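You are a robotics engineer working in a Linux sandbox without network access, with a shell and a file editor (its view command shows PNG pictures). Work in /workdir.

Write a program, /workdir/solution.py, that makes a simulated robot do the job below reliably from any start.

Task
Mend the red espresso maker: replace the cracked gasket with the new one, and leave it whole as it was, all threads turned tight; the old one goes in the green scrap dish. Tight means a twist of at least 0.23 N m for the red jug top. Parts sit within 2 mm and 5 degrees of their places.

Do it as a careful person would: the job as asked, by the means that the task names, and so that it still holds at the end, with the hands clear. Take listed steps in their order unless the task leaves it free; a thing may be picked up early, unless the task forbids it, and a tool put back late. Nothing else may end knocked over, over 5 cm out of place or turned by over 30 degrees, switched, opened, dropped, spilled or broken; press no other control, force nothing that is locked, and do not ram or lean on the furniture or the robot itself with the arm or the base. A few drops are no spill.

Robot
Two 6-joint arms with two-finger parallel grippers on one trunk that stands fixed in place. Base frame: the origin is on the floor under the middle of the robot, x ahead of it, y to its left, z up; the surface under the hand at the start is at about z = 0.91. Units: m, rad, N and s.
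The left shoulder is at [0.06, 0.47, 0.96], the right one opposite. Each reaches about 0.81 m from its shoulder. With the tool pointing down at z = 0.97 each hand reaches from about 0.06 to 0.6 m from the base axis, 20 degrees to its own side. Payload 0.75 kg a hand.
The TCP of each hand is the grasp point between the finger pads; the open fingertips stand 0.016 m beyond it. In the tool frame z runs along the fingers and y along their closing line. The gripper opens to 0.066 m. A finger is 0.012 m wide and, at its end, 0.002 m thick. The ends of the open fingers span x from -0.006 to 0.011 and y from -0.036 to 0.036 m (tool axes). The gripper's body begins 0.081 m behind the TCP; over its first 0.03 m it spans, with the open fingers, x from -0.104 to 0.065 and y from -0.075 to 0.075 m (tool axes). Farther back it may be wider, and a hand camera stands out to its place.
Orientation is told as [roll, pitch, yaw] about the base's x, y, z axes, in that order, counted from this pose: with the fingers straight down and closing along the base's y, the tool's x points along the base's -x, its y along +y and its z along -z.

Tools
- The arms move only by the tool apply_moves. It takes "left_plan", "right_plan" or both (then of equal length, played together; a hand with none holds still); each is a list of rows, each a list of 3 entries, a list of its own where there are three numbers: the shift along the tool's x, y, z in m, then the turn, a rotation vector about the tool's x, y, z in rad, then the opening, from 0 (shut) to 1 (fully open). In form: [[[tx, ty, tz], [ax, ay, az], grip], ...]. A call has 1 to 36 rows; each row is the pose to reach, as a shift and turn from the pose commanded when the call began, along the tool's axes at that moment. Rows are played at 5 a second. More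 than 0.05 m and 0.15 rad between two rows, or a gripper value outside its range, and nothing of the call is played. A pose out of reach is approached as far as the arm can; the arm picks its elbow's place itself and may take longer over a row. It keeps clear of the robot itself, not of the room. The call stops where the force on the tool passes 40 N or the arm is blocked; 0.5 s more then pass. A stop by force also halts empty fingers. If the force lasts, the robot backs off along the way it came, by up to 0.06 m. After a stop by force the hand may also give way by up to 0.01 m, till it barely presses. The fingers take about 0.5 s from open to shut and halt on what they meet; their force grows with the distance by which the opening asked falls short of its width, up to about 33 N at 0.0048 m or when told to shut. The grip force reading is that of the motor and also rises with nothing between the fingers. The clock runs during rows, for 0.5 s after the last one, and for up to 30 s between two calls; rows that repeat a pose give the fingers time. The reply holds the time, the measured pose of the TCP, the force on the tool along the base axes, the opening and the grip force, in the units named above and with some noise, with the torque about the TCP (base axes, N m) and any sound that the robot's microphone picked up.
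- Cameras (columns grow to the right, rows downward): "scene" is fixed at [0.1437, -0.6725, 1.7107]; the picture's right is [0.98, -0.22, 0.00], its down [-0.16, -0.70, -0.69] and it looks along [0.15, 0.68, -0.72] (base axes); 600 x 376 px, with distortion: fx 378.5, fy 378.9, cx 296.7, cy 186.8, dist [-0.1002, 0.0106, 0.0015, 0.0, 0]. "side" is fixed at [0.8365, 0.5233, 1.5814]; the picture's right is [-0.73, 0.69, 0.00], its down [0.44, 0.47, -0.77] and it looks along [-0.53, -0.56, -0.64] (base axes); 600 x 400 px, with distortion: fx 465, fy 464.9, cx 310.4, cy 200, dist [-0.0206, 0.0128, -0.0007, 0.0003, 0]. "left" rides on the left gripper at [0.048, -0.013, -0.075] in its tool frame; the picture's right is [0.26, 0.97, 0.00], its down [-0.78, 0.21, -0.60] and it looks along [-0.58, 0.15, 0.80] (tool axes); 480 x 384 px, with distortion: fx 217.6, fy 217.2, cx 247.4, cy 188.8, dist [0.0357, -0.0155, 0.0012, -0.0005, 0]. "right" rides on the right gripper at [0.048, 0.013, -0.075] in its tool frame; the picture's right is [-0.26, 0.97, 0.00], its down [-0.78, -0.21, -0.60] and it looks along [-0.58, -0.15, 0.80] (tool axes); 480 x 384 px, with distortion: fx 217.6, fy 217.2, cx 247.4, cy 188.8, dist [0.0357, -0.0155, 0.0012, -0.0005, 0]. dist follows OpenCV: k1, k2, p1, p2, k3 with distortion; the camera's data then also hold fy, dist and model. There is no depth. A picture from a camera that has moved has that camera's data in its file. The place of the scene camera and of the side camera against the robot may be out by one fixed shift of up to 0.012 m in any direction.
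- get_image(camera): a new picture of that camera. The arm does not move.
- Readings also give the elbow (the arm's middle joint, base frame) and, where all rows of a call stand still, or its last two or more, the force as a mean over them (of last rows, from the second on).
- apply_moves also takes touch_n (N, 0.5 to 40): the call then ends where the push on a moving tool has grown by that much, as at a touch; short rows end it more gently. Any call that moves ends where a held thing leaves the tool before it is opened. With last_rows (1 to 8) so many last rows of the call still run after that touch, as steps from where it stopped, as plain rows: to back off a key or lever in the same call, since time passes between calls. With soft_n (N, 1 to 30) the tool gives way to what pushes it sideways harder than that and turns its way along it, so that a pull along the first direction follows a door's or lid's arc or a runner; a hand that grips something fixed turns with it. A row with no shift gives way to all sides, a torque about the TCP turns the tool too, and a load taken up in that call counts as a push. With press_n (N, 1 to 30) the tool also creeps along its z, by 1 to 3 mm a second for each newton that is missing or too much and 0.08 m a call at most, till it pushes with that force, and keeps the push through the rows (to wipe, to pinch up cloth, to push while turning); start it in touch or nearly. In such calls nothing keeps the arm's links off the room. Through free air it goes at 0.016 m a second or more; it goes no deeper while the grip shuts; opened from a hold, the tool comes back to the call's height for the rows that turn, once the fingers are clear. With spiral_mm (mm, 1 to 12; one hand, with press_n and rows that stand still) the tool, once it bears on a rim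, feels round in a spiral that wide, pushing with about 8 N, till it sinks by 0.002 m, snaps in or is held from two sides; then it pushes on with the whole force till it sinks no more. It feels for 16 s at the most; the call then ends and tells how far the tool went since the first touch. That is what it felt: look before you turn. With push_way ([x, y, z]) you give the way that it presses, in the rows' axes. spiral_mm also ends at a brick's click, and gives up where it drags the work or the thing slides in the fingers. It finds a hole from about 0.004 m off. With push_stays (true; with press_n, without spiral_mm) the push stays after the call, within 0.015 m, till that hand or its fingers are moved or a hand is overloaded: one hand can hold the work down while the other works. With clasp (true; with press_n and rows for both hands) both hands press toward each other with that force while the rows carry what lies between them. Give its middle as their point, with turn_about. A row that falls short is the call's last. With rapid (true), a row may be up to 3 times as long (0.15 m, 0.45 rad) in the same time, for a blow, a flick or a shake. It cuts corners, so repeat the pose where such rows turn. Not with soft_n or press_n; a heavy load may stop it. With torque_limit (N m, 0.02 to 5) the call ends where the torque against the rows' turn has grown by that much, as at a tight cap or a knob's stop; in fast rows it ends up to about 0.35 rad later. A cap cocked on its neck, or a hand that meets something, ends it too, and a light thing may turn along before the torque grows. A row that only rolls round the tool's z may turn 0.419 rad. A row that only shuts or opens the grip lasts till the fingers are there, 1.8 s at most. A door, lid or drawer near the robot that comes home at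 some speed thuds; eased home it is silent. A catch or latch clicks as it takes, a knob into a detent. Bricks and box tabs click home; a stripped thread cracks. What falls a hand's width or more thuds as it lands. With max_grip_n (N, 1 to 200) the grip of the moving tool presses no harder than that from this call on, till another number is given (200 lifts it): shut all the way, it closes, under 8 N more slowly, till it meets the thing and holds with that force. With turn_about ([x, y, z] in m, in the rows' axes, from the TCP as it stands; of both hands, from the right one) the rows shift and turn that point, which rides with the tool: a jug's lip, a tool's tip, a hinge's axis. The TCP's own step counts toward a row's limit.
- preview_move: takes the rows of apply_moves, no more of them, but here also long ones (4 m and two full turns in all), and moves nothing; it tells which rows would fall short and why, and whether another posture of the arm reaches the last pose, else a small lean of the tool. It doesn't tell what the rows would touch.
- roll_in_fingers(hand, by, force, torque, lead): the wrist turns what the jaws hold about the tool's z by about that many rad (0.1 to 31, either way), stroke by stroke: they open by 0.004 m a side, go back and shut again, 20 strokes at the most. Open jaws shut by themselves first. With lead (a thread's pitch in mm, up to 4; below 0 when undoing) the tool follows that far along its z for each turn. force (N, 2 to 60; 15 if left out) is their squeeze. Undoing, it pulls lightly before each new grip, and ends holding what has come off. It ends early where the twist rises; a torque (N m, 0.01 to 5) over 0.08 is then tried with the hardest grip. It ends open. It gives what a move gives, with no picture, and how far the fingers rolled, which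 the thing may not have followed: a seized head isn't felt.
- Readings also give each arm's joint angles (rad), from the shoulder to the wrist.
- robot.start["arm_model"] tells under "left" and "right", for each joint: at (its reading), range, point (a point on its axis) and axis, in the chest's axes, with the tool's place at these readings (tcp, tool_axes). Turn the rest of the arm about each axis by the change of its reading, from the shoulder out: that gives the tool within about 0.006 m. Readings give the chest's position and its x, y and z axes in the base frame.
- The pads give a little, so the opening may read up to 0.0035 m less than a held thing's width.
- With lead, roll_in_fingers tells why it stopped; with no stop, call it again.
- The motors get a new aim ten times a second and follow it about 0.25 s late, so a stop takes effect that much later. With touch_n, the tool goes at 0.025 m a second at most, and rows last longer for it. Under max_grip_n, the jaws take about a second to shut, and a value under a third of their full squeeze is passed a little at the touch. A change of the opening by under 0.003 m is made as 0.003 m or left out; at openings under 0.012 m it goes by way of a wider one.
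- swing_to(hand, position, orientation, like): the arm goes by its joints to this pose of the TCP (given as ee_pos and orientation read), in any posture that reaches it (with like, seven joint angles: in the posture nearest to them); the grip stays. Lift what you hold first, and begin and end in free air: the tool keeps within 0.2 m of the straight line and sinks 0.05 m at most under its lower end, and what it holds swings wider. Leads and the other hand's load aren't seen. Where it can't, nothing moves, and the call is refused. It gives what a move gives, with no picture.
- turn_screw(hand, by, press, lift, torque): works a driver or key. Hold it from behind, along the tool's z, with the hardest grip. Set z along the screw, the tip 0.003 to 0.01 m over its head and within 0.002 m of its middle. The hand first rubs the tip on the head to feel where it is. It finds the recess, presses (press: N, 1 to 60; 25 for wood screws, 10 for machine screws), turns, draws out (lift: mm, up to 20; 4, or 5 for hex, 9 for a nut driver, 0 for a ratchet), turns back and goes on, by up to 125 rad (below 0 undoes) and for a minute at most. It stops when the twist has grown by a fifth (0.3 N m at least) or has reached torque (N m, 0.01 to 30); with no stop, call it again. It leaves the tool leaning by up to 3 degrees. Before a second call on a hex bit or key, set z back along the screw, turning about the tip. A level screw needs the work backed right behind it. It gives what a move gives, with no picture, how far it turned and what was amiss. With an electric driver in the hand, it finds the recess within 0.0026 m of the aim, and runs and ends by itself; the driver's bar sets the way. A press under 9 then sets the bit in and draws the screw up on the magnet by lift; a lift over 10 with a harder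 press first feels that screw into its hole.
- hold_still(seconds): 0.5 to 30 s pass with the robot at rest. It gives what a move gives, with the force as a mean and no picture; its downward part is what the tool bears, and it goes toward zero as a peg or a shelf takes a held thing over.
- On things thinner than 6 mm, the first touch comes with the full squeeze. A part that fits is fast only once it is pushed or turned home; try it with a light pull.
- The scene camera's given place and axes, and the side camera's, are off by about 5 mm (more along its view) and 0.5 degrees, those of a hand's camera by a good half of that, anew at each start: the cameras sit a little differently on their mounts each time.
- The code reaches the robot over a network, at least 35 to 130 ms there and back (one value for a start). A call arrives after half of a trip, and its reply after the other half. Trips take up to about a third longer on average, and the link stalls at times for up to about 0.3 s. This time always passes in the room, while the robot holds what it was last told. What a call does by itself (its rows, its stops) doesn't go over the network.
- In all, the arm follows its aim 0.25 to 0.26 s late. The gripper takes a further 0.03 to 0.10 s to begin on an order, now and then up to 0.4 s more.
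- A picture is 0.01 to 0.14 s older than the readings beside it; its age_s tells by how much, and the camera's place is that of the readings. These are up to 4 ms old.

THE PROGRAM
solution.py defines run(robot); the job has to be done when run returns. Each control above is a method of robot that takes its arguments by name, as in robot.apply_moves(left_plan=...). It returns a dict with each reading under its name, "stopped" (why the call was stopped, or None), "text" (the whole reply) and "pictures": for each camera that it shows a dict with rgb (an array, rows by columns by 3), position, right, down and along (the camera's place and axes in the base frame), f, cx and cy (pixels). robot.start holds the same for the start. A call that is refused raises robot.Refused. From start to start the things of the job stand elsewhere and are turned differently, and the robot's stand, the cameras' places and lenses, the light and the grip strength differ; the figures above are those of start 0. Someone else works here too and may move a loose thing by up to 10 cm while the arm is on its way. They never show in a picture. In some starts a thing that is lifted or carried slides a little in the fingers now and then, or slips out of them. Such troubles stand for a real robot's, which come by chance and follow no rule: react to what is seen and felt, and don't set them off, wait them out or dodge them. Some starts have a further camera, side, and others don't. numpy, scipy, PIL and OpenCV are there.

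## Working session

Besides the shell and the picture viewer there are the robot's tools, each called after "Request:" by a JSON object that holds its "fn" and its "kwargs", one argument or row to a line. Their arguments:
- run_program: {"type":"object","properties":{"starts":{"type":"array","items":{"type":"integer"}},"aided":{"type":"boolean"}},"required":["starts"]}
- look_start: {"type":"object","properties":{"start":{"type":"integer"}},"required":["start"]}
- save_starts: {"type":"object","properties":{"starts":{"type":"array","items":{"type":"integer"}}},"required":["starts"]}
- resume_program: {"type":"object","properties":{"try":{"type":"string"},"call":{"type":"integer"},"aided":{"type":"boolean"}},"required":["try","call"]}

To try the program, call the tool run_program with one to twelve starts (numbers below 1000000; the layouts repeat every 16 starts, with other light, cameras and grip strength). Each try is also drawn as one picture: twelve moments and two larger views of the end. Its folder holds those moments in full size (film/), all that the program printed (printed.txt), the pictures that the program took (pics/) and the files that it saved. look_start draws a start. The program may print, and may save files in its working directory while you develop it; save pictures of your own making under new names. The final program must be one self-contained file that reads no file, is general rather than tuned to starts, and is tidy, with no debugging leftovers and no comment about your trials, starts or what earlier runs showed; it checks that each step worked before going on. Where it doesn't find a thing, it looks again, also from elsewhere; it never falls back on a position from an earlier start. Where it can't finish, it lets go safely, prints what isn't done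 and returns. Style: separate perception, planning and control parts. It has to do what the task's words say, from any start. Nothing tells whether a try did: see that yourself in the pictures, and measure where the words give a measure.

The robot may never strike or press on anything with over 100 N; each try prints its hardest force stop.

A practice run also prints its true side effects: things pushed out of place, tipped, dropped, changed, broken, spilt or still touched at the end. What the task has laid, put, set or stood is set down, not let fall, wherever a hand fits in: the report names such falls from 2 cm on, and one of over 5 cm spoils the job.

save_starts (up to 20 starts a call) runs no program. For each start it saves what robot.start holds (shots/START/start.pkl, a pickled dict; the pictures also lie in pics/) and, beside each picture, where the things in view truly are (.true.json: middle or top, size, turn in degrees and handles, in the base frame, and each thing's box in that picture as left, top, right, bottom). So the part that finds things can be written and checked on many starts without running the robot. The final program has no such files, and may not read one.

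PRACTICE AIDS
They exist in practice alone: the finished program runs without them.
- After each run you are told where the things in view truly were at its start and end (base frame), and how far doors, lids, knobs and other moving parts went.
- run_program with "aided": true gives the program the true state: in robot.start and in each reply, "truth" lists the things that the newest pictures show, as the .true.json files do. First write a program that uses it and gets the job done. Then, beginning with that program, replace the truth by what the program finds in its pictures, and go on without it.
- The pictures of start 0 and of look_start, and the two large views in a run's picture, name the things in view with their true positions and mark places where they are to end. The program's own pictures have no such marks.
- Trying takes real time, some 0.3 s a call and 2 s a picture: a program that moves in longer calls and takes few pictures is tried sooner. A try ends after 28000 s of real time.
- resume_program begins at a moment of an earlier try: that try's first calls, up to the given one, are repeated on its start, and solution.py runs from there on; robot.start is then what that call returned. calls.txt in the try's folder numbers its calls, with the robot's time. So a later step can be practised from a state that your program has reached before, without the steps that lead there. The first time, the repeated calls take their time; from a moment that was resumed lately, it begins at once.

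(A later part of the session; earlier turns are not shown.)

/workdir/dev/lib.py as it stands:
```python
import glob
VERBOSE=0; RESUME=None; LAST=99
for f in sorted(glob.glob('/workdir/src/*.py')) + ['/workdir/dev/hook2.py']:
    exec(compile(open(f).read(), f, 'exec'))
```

```bash
cd /workdir; cat src/c_world.py src/a_geometry.py; cat dev/hook2.py dev/x10.py
```

```text
# ----------------------------------------------------------------------------
# Perception: what is known of the whole scene
# ----------------------------------------------------------------------------

# Upright cylinders that cover each thing, in its own frame: x, bottom, top, radius.
RING_SOLIDS = [[0.0, -RING_THICKNESS, 0.0, RING_OUTER]]
SOLIDS = {"boiler": [[0.0, 0.0, 0.067, 0.039]],
          "jug": [[0.0, 0.049, 0.140, 0.038], [0.0, 0.140, 0.157, 0.009], [-0.040, 0.120, 0.131, 0.006],
                  [0.049, 0.114, 0.128, 0.008], [0.063, 0.077, 0.125, 0.007]],
          "plate": [[0.0, -0.0031, 0.0021, 0.028]],
          "old gasket": RING_SOLIDS,
          "new gasket": RING_SOLIDS,
          "dish": [[0.0, 0.0, 0.018, 0.070]],
          "box": [[x, 0.0, 0.024, 0.028] for x in (-0.025, 0.0, 0.025)]}
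WORKTOP = np.array([[0.0, 0.0, 0.0, COUNTER, 10.0]])

# Heights of the floors that things are laid on, and of each part's frame in its seat on the boiler.
FLOORS = {"dish": 0.004, "box": 0.020}
SEATS = {"old gasket": 0.0625, "new gasket": 0.0625, "plate": 0.0644, "jug": 0.006}
FLAT_PARTS = ("old gasket", "new gasket", "plate")
SHADES = {"old gasket": brownness, "new gasket": whiteness}
THREAD = 3 * math.pi


def placed(shape, pose):
    """A thing's cylinders in the base frame: x, y, bottom, top, radius."""
    shape = np.array(shape)
    feet = pose.outward(np.c_[shape[:, 0], np.zeros(len(shape)), shape[:, 1]])
    return np.c_[feet, feet[:, 2] + shape[:, 2] - shape[:, 1], shape[:, 3]]


def lying(name, place, floor=0.0):
    return upright(place[0], place[1], floor - SOLIDS[name][0][1])


def as_it_lies(pose):
    return pose if pose.tilt > ASKEW else levelled(pose)


def lies_as_seated(name, pose):
    return abs(pose.height - SEATS[name]) < 0.0015 and pose.tilt < 0.02


class World:
    """Where the things are, as far as the pictures have told."""

    def __init__(self):
        self.counter = CounterMap()
        self.places = {}
        self.twist = 0.0  # How far the jug is unscrewed from tight; None while it is off.
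        self.home = None  # Where the boiler stood when the pot was first touched.
        self.room_map = None
        self.front = None  # The x of the counter's front edge.

    # What follows from the places

    def solids(self, *without):
        return np.vstack([np.zeros((0, 5))] + [placed(SOLIDS[name], pose) for name, pose in self.places.items()
                                                if name not in without])

    def load(self, name):
        """The things that come along when this one is lifted."""
        return ["jug", "boiler"] if name == "jug" and self.twist is not None else [name]

    def seat(self, name):
        return self.places["boiler"].shifted(UP * SEATS[name])

    def off_seat(self, name):
        """How far a part that lies on the open boiler is from its middle; infinite if it lies elsewhere."""
        place = self.places.get(name)
        on_top = place is not None and abs(place.height - SEATS[name]) < 0.01
        return apart(place, self.places["boiler"]) if on_top else math.inf

    def seated(self, name):
        return self.off_seat(name) < 0.0016 and lies_as_seated(name, self.places[name])

    def in_dish(self, name):
        place = self.places[name]
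        return apart(place, self.places["dish"]) < 0.03 and place.height < 0.012 and place.tilt < 0.1

    def jug_on(self, boiler):
        """The jug's pose as it is now screwed on, for a pose of the boiler."""
        return boiler.shifted(UP * SEATS["jug"] * np.clip(self.twist / THREAD, 0, 1)).spun(self.twist)

    def chart(self):
        """Works out the room on the counter, with the things of the job thought away."""
        bare = self.counter.bare()
        extent = cv2.fillConvexPoly(np.zeros_like(bare), cv2.convexHull(cv2.findNonZero(cv2.erode(bare, disc(8)))), 1)
        for x, y, _, _, radius in self.solids("jug"):
            column, row = (np.array([x, y]) - MAP_ORIGIN) / MAP_STEP
            cv2.circle(bare, (round(column), round(row)), round((radius + 0.022) / MAP_STEP), 1, -1)
        bare = cv2.morphologyEx(bare, cv2.MORPH_CLOSE, disc(12)) & cv2.dilate(extent, disc(5))
        self.front = MAP_ORIGIN[0] + MAP_STEP * np.median(bare.argmax(1)[bare.any(1)])
        self.room_map = cv2.distanceTransform(np.pad(bare[1:-1, 1:-1], 1), cv2.DIST_L2, 5) * MAP_STEP

    def room(self, points):
        """How far points are from the counter's edge and from everything that is no part of the job."""
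        cells = (np.atleast_2d(points)[:, :2] - MAP_ORIGIN) / MAP_STEP
        return map_coordinates(self.room_map, cells.T[::-1], order=0)

    # Changes

    def note(self, name, pose):
        if name == "jug" and self.twist is not None:
            self.places["boiler"] = upright(pose.p[0], pose.p[1], 0, pose.yaw - self.twist)
        elif name == "boiler" or name == "plate" and lies_as_seated(name, pose):
            shift = (pose.p - self.places["boiler"].p) * [1, 1, 0]
            stack = ["boiler"] + [part for part in FLAT_PARTS if self.off_seat(part) < 0.015]
            self.places.update({part: self.places[part].shifted(shift) for part in stack})
        self.places[name] = pose

    def touched(self):
        self.home = self.home or self.places["boiler"]

    def turn_jug(self, angle):
        """Notes that the jug has been turned on its thread."""
        self.twist += angle
        self.places["jug"] = self.jug_on(self.places["boiler"])

    def opened(self):
        """Notes that the jug has come off, and lays bare the parts that were shut in."""
        self.twist = None
        self.places.update({name: self.seat(name) for name in ("old gasket", "plate")})

    def put(self, name, pose):
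        """Notes that a thing has been let go. A jug that stands on the boiler is at the start of its thread."""
        boiler = self.places["boiler"]
        if self.load(name) == ["jug"] and apart(pose, boiler) < 0.015:
            for part in FLAT_PARTS:
                if self.off_seat(part) < 0.015:
                    del self.places[part]
            self.twist = THREAD + wrapped(pose.yaw - boiler.yaw - THREAD)
            self.places["jug"] = self.jug_on(boiler)
        else:
            self.note(name, pose)

    def dropped(self, name, pose):
        self.put(name, lying(self.load(name)[-1], pose.p).spun(pose.yaw))

    # Looking

    def discover(self, name):
        """Looks for a large thing in all the views of the map; tells whether it was seen."""
        views = self.counter.views
        sightings = [find_block(views, name)] if name in BLOCKS else (find_jug(view, None) for view in views[::-1])
        pose = next(filter(None, sightings), None)
        if pose is not None:
            self.note(name, pose)
        return pose is not None

    def sight_held(self, name, view, guess, fingertips):
        """The pose of a thing in the fingers, which may have slid from the guess; None if it isn't seen."""
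        if name == "plate":
            return self.sight(name, view, guess, 0.008)
        if name in SHADES:
            ring, share = fit_ring(view, SHADES[name], guess, [0.0003, 0.0003, 0.0005, 0.1, 0.1, 0.1], (9, 5, 2.5, 2), fingertips)
            return ring if share > RING_FIT else None
        jug, _, share = fit_edges(view, guess, [0.003, 0.003, 0.003, 0, 0, 0], jug_edges, (15, 8, 4, 3))
        return jug if share > 0.6 else None

    def sight(self, name, view, guess, reach):
        """A thing's pose in a view, within reach of the guess; None if it isn't seen there."""
        if name == "jug":
            return find_jug(view, guess)
        if name == "boiler":
            return find_funnel(view, guess, reach)
        if name in BLOCKS:
            pose = find_block([view], name)
            return guess if pose and apart(pose, guess) < 0.01 else pose
        pose = find_plate(view, guess, reach) if name == "plate" else find_ring(view, SHADES[name], guess, reach)
        return pose and pose.spun(guess.yaw - pose.yaw)

    def recheck(self, name, view):
        """Looks for a thing at its last known place, then wherever it may have come to lie; tells whether it was seen."""
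        last = self.places[name]
        guesses = [(last, 0.015)]
        if name == "boiler":
            if self.off_seat("plate") < 0.015:
                return self.recheck("plate", view)
            guesses.append((last, 0.12))
        elif name in FLAT_PARTS:
            guesses += [(lying(name, last.p, floor), 0.13) for floor in (0.0, FLOORS["box"], LIP_HEIGHT)]
        for guess, reach in guesses:
            pose = self.sight(name, view, guess, reach)
            if pose is not None and self.room(pose.p)[0] > 0:
                boiler = name in SHADES and pose.height > 0.05 and find_funnel(view, upright(*pose.p[:2]), 0.03)
                if boiler:
                    self.note("boiler", boiler.spun(self.places["boiler"].yaw))
                self.note(name, pose)
                return True
        return False

    def align(self, view):
        """Corrects the pot's place across the line of sight of a view from the side; tells whether it was there."""
        jug = self.places["jug"]
        seen, _, share = fit_edges(view, jug, [0.003, 0.003, 0.003, 0, 0, 0], jug_edges, (12, 8, 4, 3))
        across = unit(np.cross(UP, jug.p - view.pose.p))
        if share > 0.4:
            self.note("jug", jug.shifted(across * (across @ (seen.p - jug.p))))
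        return share > 0.4

    def read_valve(self, view):
        """Takes the boiler's turn from its valve, and the least twist that agrees with it; tells whether it did."""
        boiler = valve_yaw(view, self.places["boiler"])
        if boiler is not None:
            self.places["boiler"] = boiler
            if self.twist is not None:
                self.twist = math.pi / 2 + wrapped(self.places["jug"].yaw - boiler.yaw - math.pi / 2)
        return boiler is not None
import math
from collections import namedtuple
from contextlib import contextmanager, suppress

import cv2
import numpy as np
from scipy.ndimage import map_coordinates
from scipy.optimize import least_squares
from scipy.spatial.transform import Rotation

HANDS = ("left", "right")
UP = np.array([0.0, 0.0, 1.0])
COUNTER = 0.91
FULL_OPENING = 0.066
TOOL_DOWN = np.diag([-1.0, 1.0, -1.0])


class Trouble(Exception):
    """A step did not work and could not be made good."""


class Setback(Trouble):
    """A step did not work, but may be tried again."""


class Missing(Setback):
    def __init__(self, name):
        super().__init__(f"the {name} is not where it was")
        self.name = name


# ----------------------------------------------------------------------------
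# Geometry
# ----------------------------------------------------------------------------

def turn(vector):
    return cv2.Rodrigues(np.asarray(vector, float))[0]


def turn_of(matrix):
    return Rotation.from_matrix(matrix).as_rotvec()


def squared_up(matrix):
    u, _, vt = np.linalg.svd(matrix)
    return u @ vt


def unit(vector):
    return vector / np.maximum(np.linalg.norm(vector, axis=-1, keepdims=True), 1e-12)


def norm(vector):
    return float(np.linalg.norm(vector))


def wrapped(angle):
    return (angle + math.pi) % (2 * math.pi) - math.pi


def heading(angle):
    return np.array([math.cos(angle), math.sin(angle), 0.0])


def bearing(vector):
    return math.atan2(vector[1], vector[0])


def tool_axes(roll, pitch, yaw):
    return Rotation.from_euler("xyz", [roll, pitch, yaw]).as_matrix() @ TOOL_DOWN


def circle(radius, height, count=72):
    angle = np.linspace(0, 2 * math.pi, count, endpoint=False)
    return np.c_[radius * np.cos(angle), radius * np.sin(angle), np.full(count, height)]


def disc(radius):
    return cv2.getStructuringElement(cv2.MORPH_ELLIPSE, (2 * radius + 1, 2 * radius + 1))


class Pose:
    """A place p and axes R (as columns)."""

    def __init__(self, p, R=None):
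        self.p = np.array(p, float)
        self.R = np.eye(3) if R is None else np.array(R, float)

    def __matmul__(self, other):
        return Pose(self.p + self.R @ other.p, self.R @ other.R)

    def inverse(self):
        return Pose(-self.R.T @ self.p, self.R.T)

    def outward(self, points):
        return np.asarray(points) @ self.R.T + self.p

    def inward(self, points):
        return (np.asarray(points) - self.p) @ self.R

    def shifted(self, shift):
        return Pose(self.p + shift, self.R)

    def nudged(self, step):
        return Pose(self.p + step[:3], turn(step[3:]) @ self.R)

    def step_to(self, other):
        return np.r_[other.p - self.p, turn_of(other.R @ self.R.T)]

    def swung(self, centre, vector):
        r = turn(vector)
        return Pose(centre + r @ (self.p - centre), r @ self.R)

    def spun(self, angle):
        return Pose(self.p, self.R @ turn(UP * angle))

    @property
    def height(self):
        return float(self.p[2] - COUNTER)

    @property
    def yaw(self):
        return bearing(self.R[:, 0])

    @property
    def tilt(self):
        return math.acos(min(1.0, self.R[2, 2]))


def upright(x, y, height=0.0, yaw=0.0):
    return Pose([x, y, COUNTER + height], turn(UP * yaw))


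def levelled(pose):
    return upright(pose.p[0], pose.p[1], pose.height, pose.yaw)


def between(first, last, stride, twist):
    """Poses along the straight way from the first to the last, which is among them."""
    step = first.step_to(last)
    count = max(1, math.ceil(max(norm(step[:3]) / stride, norm(step[3:]) / twist)))
    return [first.nudged(step * k / count) for k in range(1, count + 1)]


def apart(first, second):
    """The distance between two poses, seen from above."""
    return norm((first.p - second.p)[:2])


import pickle, time, glob, traceback, sys
np.set_printoptions(suppress=True, linewidth=200, precision=4)
class Logged:
    def __init__(s, robot):
        s.r = robot; s.start = robot.start; s.Refused = robot.Refused; s.n = 0; s.pics = 0; s.truth = s.start.get('truth'); s.log = []
    def __getattr__(s, name):
        if name.startswith('__'): raise AttributeError(name)
        def f(**k):
            s.n += 1; s.pics += name == 'get_image'
            t0 = time.time(); r = getattr(s.r, name)(**k); SPENT[name] = SPENT.get(name, 0) + time.time() - t0
            s.log.append((s.n, name, {a: b for a, b in k.items() if 'plan' not in a}, {a: b for a, b in r.items() if a != 'pictures'}))
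            if r.get('truth'): s.truth = r['truth']
            if r.get('stopped'): say('STOPPED', r['stopped'][:150])
            t = r.get('text', '')
            for line in t.splitlines():
                if 'sound' in line.lower() or 'heard' in line.lower() or 'microphone' in line.lower(): say('SOUND', line[:150])
            return r
        return f
    def __getstate__(s): return {'n': s.n, 'pics': s.pics}
    def __setstate__(s, d): s.__dict__.update(d)
ROBOT = None; VIEWS = []; SPENT = {}
def fmt(step): return '%s mm %s deg' % ((step[:3] * 1000).round(1), np.degrees(step[3:]).round(1))
def fpose(P): return '(%.1f %.1f h%.1f t%.1f y%.0f)' % (P.p[0] * 1000, P.p[1] * 1000, P.height * 1000, math.degrees(P.tilt), math.degrees(P.yaw))
def say(*a):
    print(ROBOT.n if ROBOT else '', *[fpose(x) if isinstance(x, Pose) else '%.4f' % x if isinstance(x, float) else x for x in a], flush=True)
TRUE_NAMES = {'jug': 'red jug top', 'boiler': 'two-cup boiler', 'plate': 'plate', 'old gasket': 'cracked', 'new gasket': 'new gasket', 'dish': 'dish', 'box': 'box'}
def truth(name):
    for t in (ROBOT.truth or []) if ROBOT else []:
        if TRUE_NAMES[name] in t['name']: return 'T %s y%s t%s %s' % (t.get('centre'), t.get('yaw'), t.get('tilt'), t.get('foot_top_z'))
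    return ''
def _wrap(cls, name, after):
    old = getattr(cls, name)
    def new(self, *a, **k):
        n = ROBOT.n if ROBOT else 0; r = old(self, *a, **k); after(self, a, r, n); return r
    setattr(cls, name, new)
def _look(arm, a, v, n):
    v.n = ROBOT.n; v.truth = ROBOT.truth; v.tool = arm.pose; c = View.__new__(View); c.__dict__.update(view_state(v)); VIEWS.append(c)
    if not v.located: say('   not located', arm.hand)
_wrap(Arm, 'look', _look)
_wrap(Arm, 'settle', lambda arm, a, r, n: (VERBOSE or not r or ROBOT.n - n > 6) and say('   settle', r, ROBOT.n - n, fmt(arm.miss(a[0]))))
_wrap(Arm, 'shut', lambda arm, a, r, n: VERBOSE and say('   shut', r))
_wrap(World, 'recheck', lambda w, a, r, n: (VERBOSE or not r) and say('   recheck', a[0], r, w.places[a[0]], truth(a[0])))
_wrap(World, 'align', lambda w, a, r, n: (VERBOSE or not r) and say('   align', r, w.places['boiler'], truth('boiler')))
_wrap(World, 'sight_held', lambda w, a, r, n: (VERBOSE or not r) and say('   held', a[0], r, 'guess', a[2], truth(a[0])))
def view_state(v): return {k: x for k, x in v.__dict__.items() if k not in ('smooth', 'light', 'colour')}
def view_restore(v, d):
    v.__dict__.update(d); v.smooth = cv2.GaussianBlur(v.rgb.astype(np.float32), (0, 0), 0.6); v.light = v.smooth.mean(2); v.colour = v.smooth / (v.level * np.exp(v.tint))
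View.__getstate__ = view_state; View.__setstate__ = view_restore
class Dumper(pickle.Pickler):
    def persistent_id(s, o): return o.__name__ if isinstance(o, type) and globals().get(o.__name__) is o else None
class Loader(pickle.Unpickler):
    def persistent_load(s, n): return globals()[n]
def _flat(o): return (_make, (type(o).__name__,), o.__getstate__() if type(o).__name__ in ('View', 'Logged') else o.__dict__)
def to_plain(o, memo):
    n = type(o).__name__
    if id(o) in memo: return memo[id(o)]
    if globals().get(n) is type(o):
        if isinstance(o, tuple): return {'__tuple': n, 'v': [to_plain(x, memo) for x in o]}
        r = memo[id(o)] = {'__class': n}
        d = o.__getstate__() if n in ('View', 'Logged') else o.__dict__
        r['d'] = {k: (None if n == 'Link' and k == 'readings' else to_plain(x, memo)) for k, x in d.items()}; return r
    if isinstance(o, dict):
        r = memo[id(o)] = {}; r.update({k: to_plain(x, memo) for k, x in o.items()}); return r
    if isinstance(o, list): return [to_plain(x, memo) for x in o]
    return o
def from_plain(o, memo):
    if id(o) in memo: return memo[id(o)]
    if isinstance(o, dict):
        if '__tuple' in o: return globals()[o['__tuple']](*[from_plain(x, memo) for x in o['v']])
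        if '__class' in o:
            c = globals()[o['__class']]; r = memo[id(o)] = c.__new__(c); d = {k: from_plain(x, memo) for k, x in o['d'].items()}
            r.__setstate__(d) if o['__class'] in ('View', 'Logged') else r.__dict__.update(d); return r
        r = memo[id(o)] = {}; r.update({k: from_plain(x, memo) for k, x in o.items()}); return r
    if isinstance(o, list): return [from_plain(x, memo) for x in o]
    return o
def save(o, f): pickle.dump(to_plain(o, {}), open(f, 'wb'))
def fetch(f): return from_plain(pickle.load(open(f, 'rb')), {})
def run(robot):
    global ROBOT
    ROBOT = Logged(robot); t0 = time.time(); first = 0
    if RESUME and robot.start['clock'] > 1:
        import re
        for f in sorted(glob.glob('/workdir/runs/*/printed.txt')):
            for m in re.finditer(r'== STEP (\d+) .* clock (\S+)', open(f).read()):
                if -0.1 < robot.start['clock'] - float(m[2]) < 4 and f.split('/')[3] in RESUME: first, folder = int(m[1]), f[:-12]
        print('RESUMED', folder, first); job = fetch(folder + '/state%d.pkl' % first)
        ROBOT.n = job.link.robot.n; job.link.robot = ROBOT; job.link.readings = robot.start
        job.world.__dict__.setdefault('home', job.__dict__.get('home')); job.hands.__dict__.setdefault('pinch_depth', 0.0002)
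    else: job = Job(ROBOT)
    try:
        for k, (what, step) in list(enumerate(job.steps()))[first:LAST + 1]:
            say('== STEP', k, what, 'pics', ROBOT.pics, '%.0fs' % (time.time() - t0), 'clock', job.link.readings['clock']); save(job, 'state%d.pkl' % k); job.persist(step)
        save(job, 'state%d.pkl' % (k + 1)); k < 8 or job.withdraw(); say('== DONE', 'pics', ROBOT.pics, '%.0fs' % (time.time() - t0))
    except Trouble as e: say('== TROUBLE', e); print(''.join(traceback.format_tb(e.__traceback__)[-3:]))
    except Exception: traceback.print_exc(file=sys.stdout, limit=-4)
    finally:
        say('TIME %.0f cpu %.0f' % (time.time() - t0, time.process_time()), {a: round(b) for a, b in SPENT.items()})
        save(VIEWS, 'views.pkl'); pickle.dump(ROBOT.log, open('log.pkl', 'wb')); save(job, 'stateX.pkl')
import resource
def T_(key): return ([t for t in ROBOT.truth if key in t['name']] or [None])[0]
def tw(): return (T_('red jug top')['yaw'] - T_('two-cup boiler')['yaw'] + 90) % 360 - 90
def zj(): return round(T_('red jug top')['foot_top_z'][0] * 1000 - 959)
def offs(key):
    p, b = T_(key), T_('two-cup boiler')
    if not p: return np.array([9.0, 9.0])
    d = (np.array(p['centre'][:2]) - b['centre'][:2]) * 1000
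    return d + 11.3 * heading(math.radians(p['yaw']))[:2] if 'jug' in key else d
def parts():
    R = turn(UP * -math.radians(T_('two-cup boiler')['yaw']))[:2, :2]
    return [R @ offs(k) for k in ('plate', 'cracked')]
def dither(arm):
    arm.relax(); q = arm.command; seen = []
    for k in range(1, 15):
        c = q.copy(); c[0] += 0.004 + 0.0009 * k if k < 8 else 0.0009 * (14 - k) - 0.004; c[4] += 0.006 + 0.0011 * k if k < 11 else -0.005
        arm.play([c]); seen.append(parts())
    m = np.mean(seen, 0); return 'P%.1f@%d G%.1f@%d' % tuple(x for v in m for x in (norm(v), math.degrees(bearing(v))))
def wobble(arm):
    q, mid, rows = arm.command, arm.read_q(), []
    for a in np.r_[np.arange(10) * math.pi / 4]:
        c = q.copy(); c[0] = mid[0] + 0.0105 * math.cos(a); c[4] = mid[4] + 0.015 * math.sin(a); rows += [c, c]
    c = q.copy(); c[0] = mid[0] - 0.001; c[4] = mid[4] - 0.002
    seen = []
    for part in (rows[:6], rows[6:10], rows[10:14], rows[14:18], rows[18:] + [c, c]):
        arm.play(part); seen.append('%.0f/%d' % (norm(offs('red jug top')) * 10, zj()))
    return ','.join(seen)
def hover(hands, arm, height):
    for _ in range(4):
        hands._regard(arm); miss = height - hands._load_pose(arm).height
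        if abs(miss) < 0.0006: break
        arm.settle(arm.pose.shifted(UP * miss), np.array([0.002, 0.002, 0.0005, 0.01, 0.01, 0.05]), 6)
    return '%.1f/%d' % (hands._load_pose(arm).height * 1000, zj())
def fine(self, sense, span, limit):
    world, hands, arm = self.world, self.hands, self.arms[self.setup.worker]
    jug = world.places["jug"]
    span, spanner = best_spanner(arm.chain, jug, sense, span)
    hands.travel(arm, arm.chain.leaned(spanner.pose(jug, 0, SPANNER_SLACK, 0.05)), FULL_OPENING)
    torque = 0.0; out = []
    for up in (0.022, 0.0):
        jug = hands.inspect(arm, "jug"); jug = world.places['jug'] = jug.spun(wrapped(math.radians(T_('red jug top')['yaw'] + 180) - jug.yaw)) if abs(wrapped(math.radians(T_('red jug top')['yaw'] + 180) - jug.yaw)) > 0.15 else jug
        goal = spanner.pose(jug, 0, SPANNER_SLACK, up)
        arm.move(goal, 0.005 + up / 4)
        arm.settle(goal, CRANK_SLACK)
    arm.move(spanner.pose(jug, 0, 0.05), twist=0.04); angle = -0.05
    while angle < span - 0.01 and torque < limit:
        d = (0.15 if tw() > 32 else 0.06) if sense < 0 else 0.08 if angle < 0.2 else 0.3
        arm.follow([spanner.pose(jug, angle + d * share) for share in (0.5, 1)])
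        angle, torque = angle + d, arm.wrist_torque
        if tw() < 24 and (sense < 0 or angle < 0.25): out.append('%d:%02d' % (tw(), torque * 100))
    angle = max(0.0, angle + sense * wrapped(arm.pose.yaw - spanner.pose(jug, angle).yaw))
    world.turn_jug(sense * angle)
    up = max(0.0, arm.pose.height - spanner.pose(jug).height - 0.002)
    arm.move(spanner.pose(jug, angle, SPANNER_SLACK, up), twist=0.05)
    arm.move(arm.chain.leaned(arm.pose.shifted(UP * (0.04 - up))), 0.008)
    sync(self); return ' '.join(out)
def sync(self):
    world = self.world; b = world.places['boiler']
    world.twist += wrapped(math.radians(tw()) - world.twist)
    world.places['boiler'] = upright(*b.p[:2], 0, math.radians(T_('two-cup boiler')['yaw'] + 180)); world.turn_jug(0)
def steps(self):
    global SNUG, FIRST_CRANK
    SNUG = math.radians(42); FIRST_CRANK = math.radians(80)
    world, hands = self.world, self.hands
    k0 = int(abs(T_('two-cup boiler')['centre'][0] * 1000 + T_('jug')['yaw'])) % 3; notes = []
    order = (['n', 'w2', 'w1', 'w2'], ['w1', 'n', 'w2', 'w1'], ['w2', 'w1', 'w2', 'n'])[k0]
    def reseat(v, first):
        def step():
            notes[:] = [v]; sync(self)
            if world.twist < SNUG: self.loosen()
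            arm, helper = self.arms[self.setup.worker], self.arms[self.setup.helper]
            hands.retire(helper); top = THREAD + OVERTURN
            while top - world.twist > LONGEST_STROKE:
                self.twirl(arm, (top - world.twist) / 2); hands.let_go(arm, "jug"); sync(self)
            self.twirl(arm, max(0.3, top - world.twist)); arm.relax(); sync(self)
            if world.twist < THREAD + 0.3: hands.let_go(arm, 'jug'); raise Setback('not at top')
            standing = arm.pose; jug = world.places['jug']; hands.held = hands.held._replace(grip=jug.inverse() @ standing)
            arm.rise(0.04 if first else 0.02, 0.004)
            if first: ROBOT.get_image(camera='scene'); ROBOT.get_image(camera='scene') if not T_('plate') else 0
            back = standing.swung(jug.p, UP * (THREAD - world.twist))
            arm.move(back.shifted(UP * 0.02)); back = back.shifted(np.r_[-offs('red jug top') / 1000, 0] + (arm.pose.p - back.p) * [1, 1, 0])
            arm.settle(back.shifted(UP * 0.017), SEAT_SLACK, 10); notes.append('over%.1f' % norm(offs('red jug top')))
            if v == 'w1':
                arm.move(back.shifted(UP * 0.0025), 0.003); notes.extend([hover(hands, arm, 0.008), wobble(arm)]); arm.move(arm.pose.shifted(UP * -0.006), 0.003)
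            else: arm.move(back.shifted(UP * -0.004), 0.003)
            world.turn_jug(THREAD - world.twist); notes.append('set%d/%d' % (tw() - 180, zj())); hands.let_go(arm, "jug"); sync(self)
            if v == 'w2':
                self.twirl(arm, OVERTURN); arm.relax(); notes.append('top%d' % (tw() - 180))
                hands.held = hands.held._replace(grip=world.places['jug'].inverse() @ arm.pose)
                arm.rise(0.002); notes.extend([hover(hands, arm, 0.0073), wobble(arm)]); arm.move(arm.pose.shifted(UP * -0.005), 0.003)
                arm.screw(-1.2, -0.0004, 14); world.turn_jug(-1.2); hands.let_go(arm, 'jug'); sync(self)
            for share in (0.5, 1):
                self.twirl(arm, share * (SNUG - world.twist))
                if share == 1: notes.append(dither(arm))
                hands.let_go(arm, 'jug'); sync(self)
        return ('reseat', step)
    def test(again):
        def step():
            sync(self); hands.inspect(self.arms[self.setup.worker], 'jug'); sync(self)
            if world.twist > FIRST_CRANK: self.spin_down()
            self.arrange()
            with self.boiler_held():
                down = fine(self, -1, min(2.2, HANDLE_SWEEP + wrapped(world.places['jug'].yaw - self.setup.way)), 0.45)
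                up = fine(self, 1, math.radians(62) - world.twist if again else 0.2, 1.5)
            print('CYCLE', *notes, '|', down, '|', up, '| rss', resource.getrusage(0).ru_maxrss // 1024, flush=True)
        return ('test', step)
    return [("find", self.survey)] + sum(([reseat(v, k == 0), test(k < 3)] for k, v in enumerate(order)), [])
Job.steps = steps
_say = say
def say(*a):
    if a[0] in ('SETBACK', '== TROUBLE', 'STOPPED', 'SOUND'): _say(*a)
Job.withdraw = lambda self: None
def save(o, f): pass
class Nothing(list):
    def append(s, x): pass
VIEWS = Nothing()
```

```bash
cd /workdir; ls runs | tail -12; for d in runs/051*; do echo $d; grep CYCLE $d/printed.txt | sed 's/| rss.*//' | cut -c1-330; done
```

```text
049_start4
049_start6
050_start1
050_start2
051_start1
051_start11
051_start14
051_start2
051_start3
051_start4
051_start5
051_start6
runs/051_start1
CYCLE w1 over0.4 7.6/6 9/6,6/6,18/6,23/6,23/6 set0/6 P0.3@120 G0.2@87 | -2:11 -2:42 -2:62 | 2:05 6:10 10:30 
CYCLE n over1.3 set0/6 P0.4@-49 G1.0@30 | 21:07 19:13 15:14 12:13 8:03 5:10 4:26 0:25 -1:56 | 0:29 3:34 9:04 
CYCLE w2 over0.5 set0/6 top2 6.9/6 4/6,14/6,4/6,4/6,18/6 P0.4@-107 G0.1@141 | 22:06 18:05 14:04 11:07 8:07 3:04 0:07 -2:02 -6:09 -10:04 -13:09 -16:08 -18:07 -17:51 | -15:01 -11:06 -7:07 
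CYCLE w1 over0.6 7.7/8 17/7,9/7,14/7,11/7,6/7 set0/6 P0.4@-52 G0.5@46 | 20:04 17:01 14:00 9:06 6:07 5:09 3:20 -2:06 -3:47 | 0:15 3:31 9:06 
runs/051_start11
CYCLE w2 over1.1 set0/6 top2 7.6/8 5/10,5/10,11/10,5/10,11/10 P0.7@55 G0.6@74 | 21:12 17:15 14:16 11:22 8:24 5:32 3:31 -1:29 -1:43 -1:46 | -1:36 3:36 8:28 
CYCLE w1 over0.9 7.4/7 9/6,21/6,2/7,9/6,12/6 set0/6 P0.5@-118 G0.4@-114 | 21:14 19:08 15:05 10:06 6:06 5:07 4:28 1:28 -1:38 -1:62 | -1:29 4:30 11:11 
CYCLE w2 over0.5 set0/6 top2 6.8/7 7/7,7/7,12/7,16/7,4/7 P0.4@-99 G0.4@-99 | 21:03 18:04 16:07 12:02 7:05 7:12 5:27 -1:04 -2:13 -3:39 -2:55 | 0:10 4:15 10:06 
CYCLE n over1.7 set1/6 P0.1@175 G0.2@156 | 23:14 19:14 17:17 14:17 10:08 8:31 5:37 3:31 1:36 0:44 0:51 | 1:34 5:37 12:04 
runs/051_start14
CYCLE w1 over0.8 7.7/8 10/6,8/7,8/6,7/6,17/6 set-1/6 P0.6@115 G0.5@84 | 23:06 21:30 17:16 13:14 10:19 7:25 4:27 1:34 -1:49 | -1:41 4:35 9:25 
CYCLE n over0.5 set0/6 P0.3@-27 G0.2@-27 | 21:09 20:12 17:25 15:41 10:23 8:26 6:29 2:16 0:47 | 2:33 6:34 11:24 
CYCLE w2 over1.0 set0/6 top2 7.0/7 8/6,2/6,8/6,8/6,19/6 P0.3@62 G0.4@65 | 21:10 17:12 15:12 14:22 10:23 7:25 5:40 1:31 0:41 -1:60 | 1:31 6:36 10:35 
CYCLE w1 over1.1 7.7/8 16/6,16/7,2/6,3/6,10/6 set0/6 P0.5@-62 G0.6@-31 | 22:07 19:14 17:04 12:06 9:06 9:25 6:22 5:31 2:29 0:29 -1:35 -1:67 | -1:29 2:43 7:33 
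runs/051_start2
CYCLE w2 over0.4 set-1/6 top1 7.4/7 8/8,6/8,9/8,7/9,9/9 P0.7@94 G0.6@101 | 22:10 19:14 17:12 14:19 11:17 7:19 7:27 3:24 1:24 -2:35 -2:45 | -2:36 3:38 8:28 
CYCLE w1 over0.7 7.5/6 4/6,7/6,9/6,4/7,7/7 set1/6 P0.4@-63 G0.2@89 | 23:05 20:10 17:09 16:23 13:33 9:25 7:33 1:08 -2:03 -2:47 | 0:07 4:15 8:27 
CYCLE w2 over1.0 set0/6 top1 7.8/8 17/8,6/9,9/9,7/10,8/10 P0.3@41 G0.3@82 | 23:05 20:12 17:12 14:18 11:16 9:22 7:26 1:02 -2:07 -2:41 -2:50 | -2:28 4:10 7:23 
CYCLE n over0.3 set0/6 P0.7@-115 G0.6@-115 | 22:04 20:02 15:03 12:03 12:14 7:10 3:06 -1:02 -5:03 -8:02 -10:01 -14:07 -15:34 -14:45 | -12:06 -7:10 -3:16 
runs/051_start3
CYCLE w1 over0.7 7.9/8 9/6,24/6,6/8,8/7,6/7 set1/6 P0.5@143 G0.8@42 | 20:09 18:12 15:18 9:04 6:06 2:05 -1:06 -4:08 -8:13 -11:10 -16:06 -19:08 -22:05 -26:06 -29:09 -32:04 -34:09 -38:07 -43:04 -45:19 -47:29 -49:40 -49:39 -49:52 | -48:15 -44:10 -39:10 
CYCLE n over0.6 set0/6 P0.4@150 G0.9@56 | 20:09 17:06 12:02 10:06 6:04 3:06 2:22 -1:27 -2:37 -2:46 | -2:35 4:11 9:09 
CYCLE w2 over0.5 set-1/6 top1 7.1/6 19/6,5/6,7/7,14/6,5/7 P0.3@-157 G1.0@67 | 22:07 18:04 15:07 12:06 9:05 5:02 3:12 0:23 -2:28 -2:39 -2:60 | -2:33 4:08 9:06 
CYCLE w1 over1.7 7.5/7 7/6,17/6,17/6,8/6,17/7 set-1/6 P0.2@0 G0.8@60 | 23:12 20:09 17:10 15:11 12:17 9:22 6:28 3:28 -1:30 -2:44 -2:61 | -1:28 3:29 8:34 
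runs/051_start4
CYCLE w1 over0.7 7.5/7 15/6,16/7,7/7,8/6,17/6 set-1/6 P1.1@-20 G0.7@-20 | 22:07 20:08 18:05 16:15 14:35 7:09 5:13 2:12 0:34 -5:14 -8:31 -10:48 | -8:12 -4:19 2:20 
CYCLE n over1.4 set0/6 P0.2@46 G0.2@99 | 23:10 21:10 17:10 14:15 11:19 9:23 6:33 1:13 -1:37 -1:49 | 0:37 5:26 9:23 
CYCLE w2 over0.6 set0/6 top2 7.0/7 11/6,9/7,6/6,9/6,17/6 P1.0@4 G0.9@5 | 23:05 21:08 19:08 14:07 11:01 8:09 5:03 1:05 -2:06 -5:04 -8:05 -12:08 -15:04 -19:09 -22:04 -25:04 -30:03 -33:11 -37:11 -41:11 -44:12 -47:35 -49:41 -50:46 | -48:05 -43:08 -38:02 
CYCLE w1 over0.8 7.9/7 25/6,25/7,9/8,14/7,17/7 set0/6 P1.2@5 G0.6@0 | 21:02 18:07 15:02 11:07 8:04 4:10 0:07 -3:04 -7:06 -10:03 -13:03 -16:04 -20:06 -23:05 -26:07 -26:38 -26:82 | -27:38 -21:03 -17:10 
runs/051_start5
CYCLE w1 over0.1 8.4/8 27/6,13/6,10/7,13/6,13/6 set0/6 P0.3@29 G0.3@29 | 21:08 18:18 15:24 13:25 9:30 7:28 4:34 0:29 -1:31 -1:48 | -1:35 4:37 9:23 
CYCLE n over0.3 set0/6 P0.7@173 G0.3@165 | 23:11 20:09 17:07 13:01 10:10 6:10 3:12 -1:05 -5:01 -8:08 -11:09 -15:06 -18:05 -20:34 -20:39 -20:50 | -16:03 -11:09 -6:06 
CYCLE w2 over1.1 set15/6 top17 7.1/6 7/6,19/6,12/8,10/8,7/9 P0.9@81 G0.9@81 | 23:36 20:26 19:30 16:37 14:46 | 15:35 19:37 
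CYCLE w1 over0.9 8.0/8 14/7,14/7,11/8,9/7,1/7 set0/6 P0.4@-68 G0.4@-68 | 20:03 17:15 12:01 11:15 9:24 7:26 3:06 1:28 -1:34 0:40 -1:59 | 0:40 5:10 9:32 
runs/051_start6
CYCLE w2 over0.3 set0/6 top1 6.8/6 12/6,12/6,12/6,17/6,17/6 P0.0@0 G0.1@88 | 23:15 20:07 17:16 14:17 11:21 8:30 5:33 2:32 -1:40 -1:62 | -1:35 4:32 9:24 
CYCLE w1 over1.0 8.1/7 7/7,5/7,10/6,9/6,10/7 set0/6 P0.4@87 G0.4@87 | 23:10 21:10 18:17 15:18 11:25 8:26 5:32 3:36 0:37 -1:63 | 0:30 4:24 9:29 
CYCLE w2 over0.3 set0/6 top2 6.7/6 7/6,7/6,25/6,17/6,17/6 P0.0@0 G0.1@81 | 23:08 19:10 16:12 14:13 10:09 7:22 6:31 2:33 0:36 -2:40 -1:52 | -1:37 4:29 9:23 
CYCLE n over1.3 set0/6 P0.2@33 G0.3@78 | 20:09 18:15 16:18 12:17 9:22 7:28 4:32 0:25 -2:36 -2:57 | -1:27 3:32 8:31 
```

```bash
cd /workdir; cat dev/vw.py; cat dev/x5.py; ls runs/04[2389]*/ | head -60; free -m; nproc
```

```text
exec(open('/workdir/dev/lib.py').read())
def rundir(run): return sorted(glob.glob('/workdir/runs/%s*' % run), key=len)[0]
def views(run): return fetch(rundir(run) + '/views.pkl')
def state(run, k='X'): return fetch(rundir(run) + '/state%s.pkl' % k)
def draw(v, sets=(), scale=2, crop=None, gamma=0.7):
    im = (255 * (v.rgb / 255.) ** gamma).astype(np.uint8)
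    im = cv2.resize(im, None, fx=scale, fy=scale, interpolation=cv2.INTER_CUBIC)
    for pts, col in sets:
        for u in v.project(np.asarray(pts).reshape(-1, 3)):
            if abs(u).max() < 5000: cv2.circle(im, tuple(((u + 0.5) * scale - 0.5).round().astype(int).tolist()), 1, col, -1)
    if crop is not None:
        c = ((v.project(crop[0]) + 0.5) * scale).astype(int); h = crop[1]
        im = cv2.copyMakeBorder(im, 2 * h, 2 * h, 2 * h, 2 * h, cv2.BORDER_CONSTANT)[c[1] + h:c[1] + 3 * h, c[0] + h:c[0] + 3 * h].copy()
    cv2.putText(im, '%s %s' % (getattr(v, 'n', ''), v.camera), (4, 14), 0, 0.5, (255, 255, 0), 1)
    return im
def sheet(ims, cols, out='/workdir/pics/m.png'):
    h = max(i.shape[0] for i in ims); w = max(i.shape[1] for i in ims)
    M = np.zeros((h * ((len(ims) + cols - 1) // cols), w * cols, 3), np.uint8)
    for k, i in enumerate(ims): M[k // cols * h:k // cols * h + i.shape[0], k % cols * w:k % cols * w + i.shape[1]] = i
    cv2.imwrite(out, M[..., ::-1])
if __name__ == '__main__' and len(sys.argv) > 2 and sys.argv[0].endswith('vw.py'):
    lo, hi = int(sys.argv[2]), int(sys.argv[3]); vs = [v for v in views(sys.argv[1]) if lo <= v.n <= hi]
    sheet([draw(v, scale=float(sys.argv[4]) if len(sys.argv) > 4 else 1) for v in vs], min(len(vs), int(sys.argv[5]) if len(sys.argv) > 5 else 4))
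_withdraw = Job.withdraw
def withdraw(self):
    say('VERDICT', truth('jug'), truth('boiler'), truth('new gasket'), truth('plate'), truth('old gasket'), truth('dish'))
    say('== LOOSENING TEST')
    self.arrange()
    with self.boiler_held():
        self.crank(1, 0.36, 1.6)
    _withdraw(self)
Job.withdraw = withdraw
runs/042_start1/:
calls.txt
film
film.png
log.pkl
pics
printed.txt
solution.py
state0.pkl
state1.pkl
stateX.pkl
views.pkl

runs/042_start2/:
calls.txt
film
film.png
log.pkl
pics
printed.txt
solution.py
state0.pkl
state1.pkl
state2.pkl
state3.pkl
state4.pkl
state5.pkl
state6.pkl
stateX.pkl
views.pkl

runs/042_start3/:
calls.txt
film
film.png
log.pkl
pics
printed.txt
solution.py
state0.pkl
state1.pkl
state2.pkl
state3.pkl
state4.pkl
state5.pkl
state6.pkl
state7.pkl
state8.pkl
state9.pkl
stateX.pkl
views.pkl

runs/042_start4/:
calls.txt
film
film.png
log.pkl
pics
printed.txt
solution.py
               total        used        free      shared  buff/cache   available
Mem:            3984         307        3750          13         100        3677
Swap:              0           0           0
2
```

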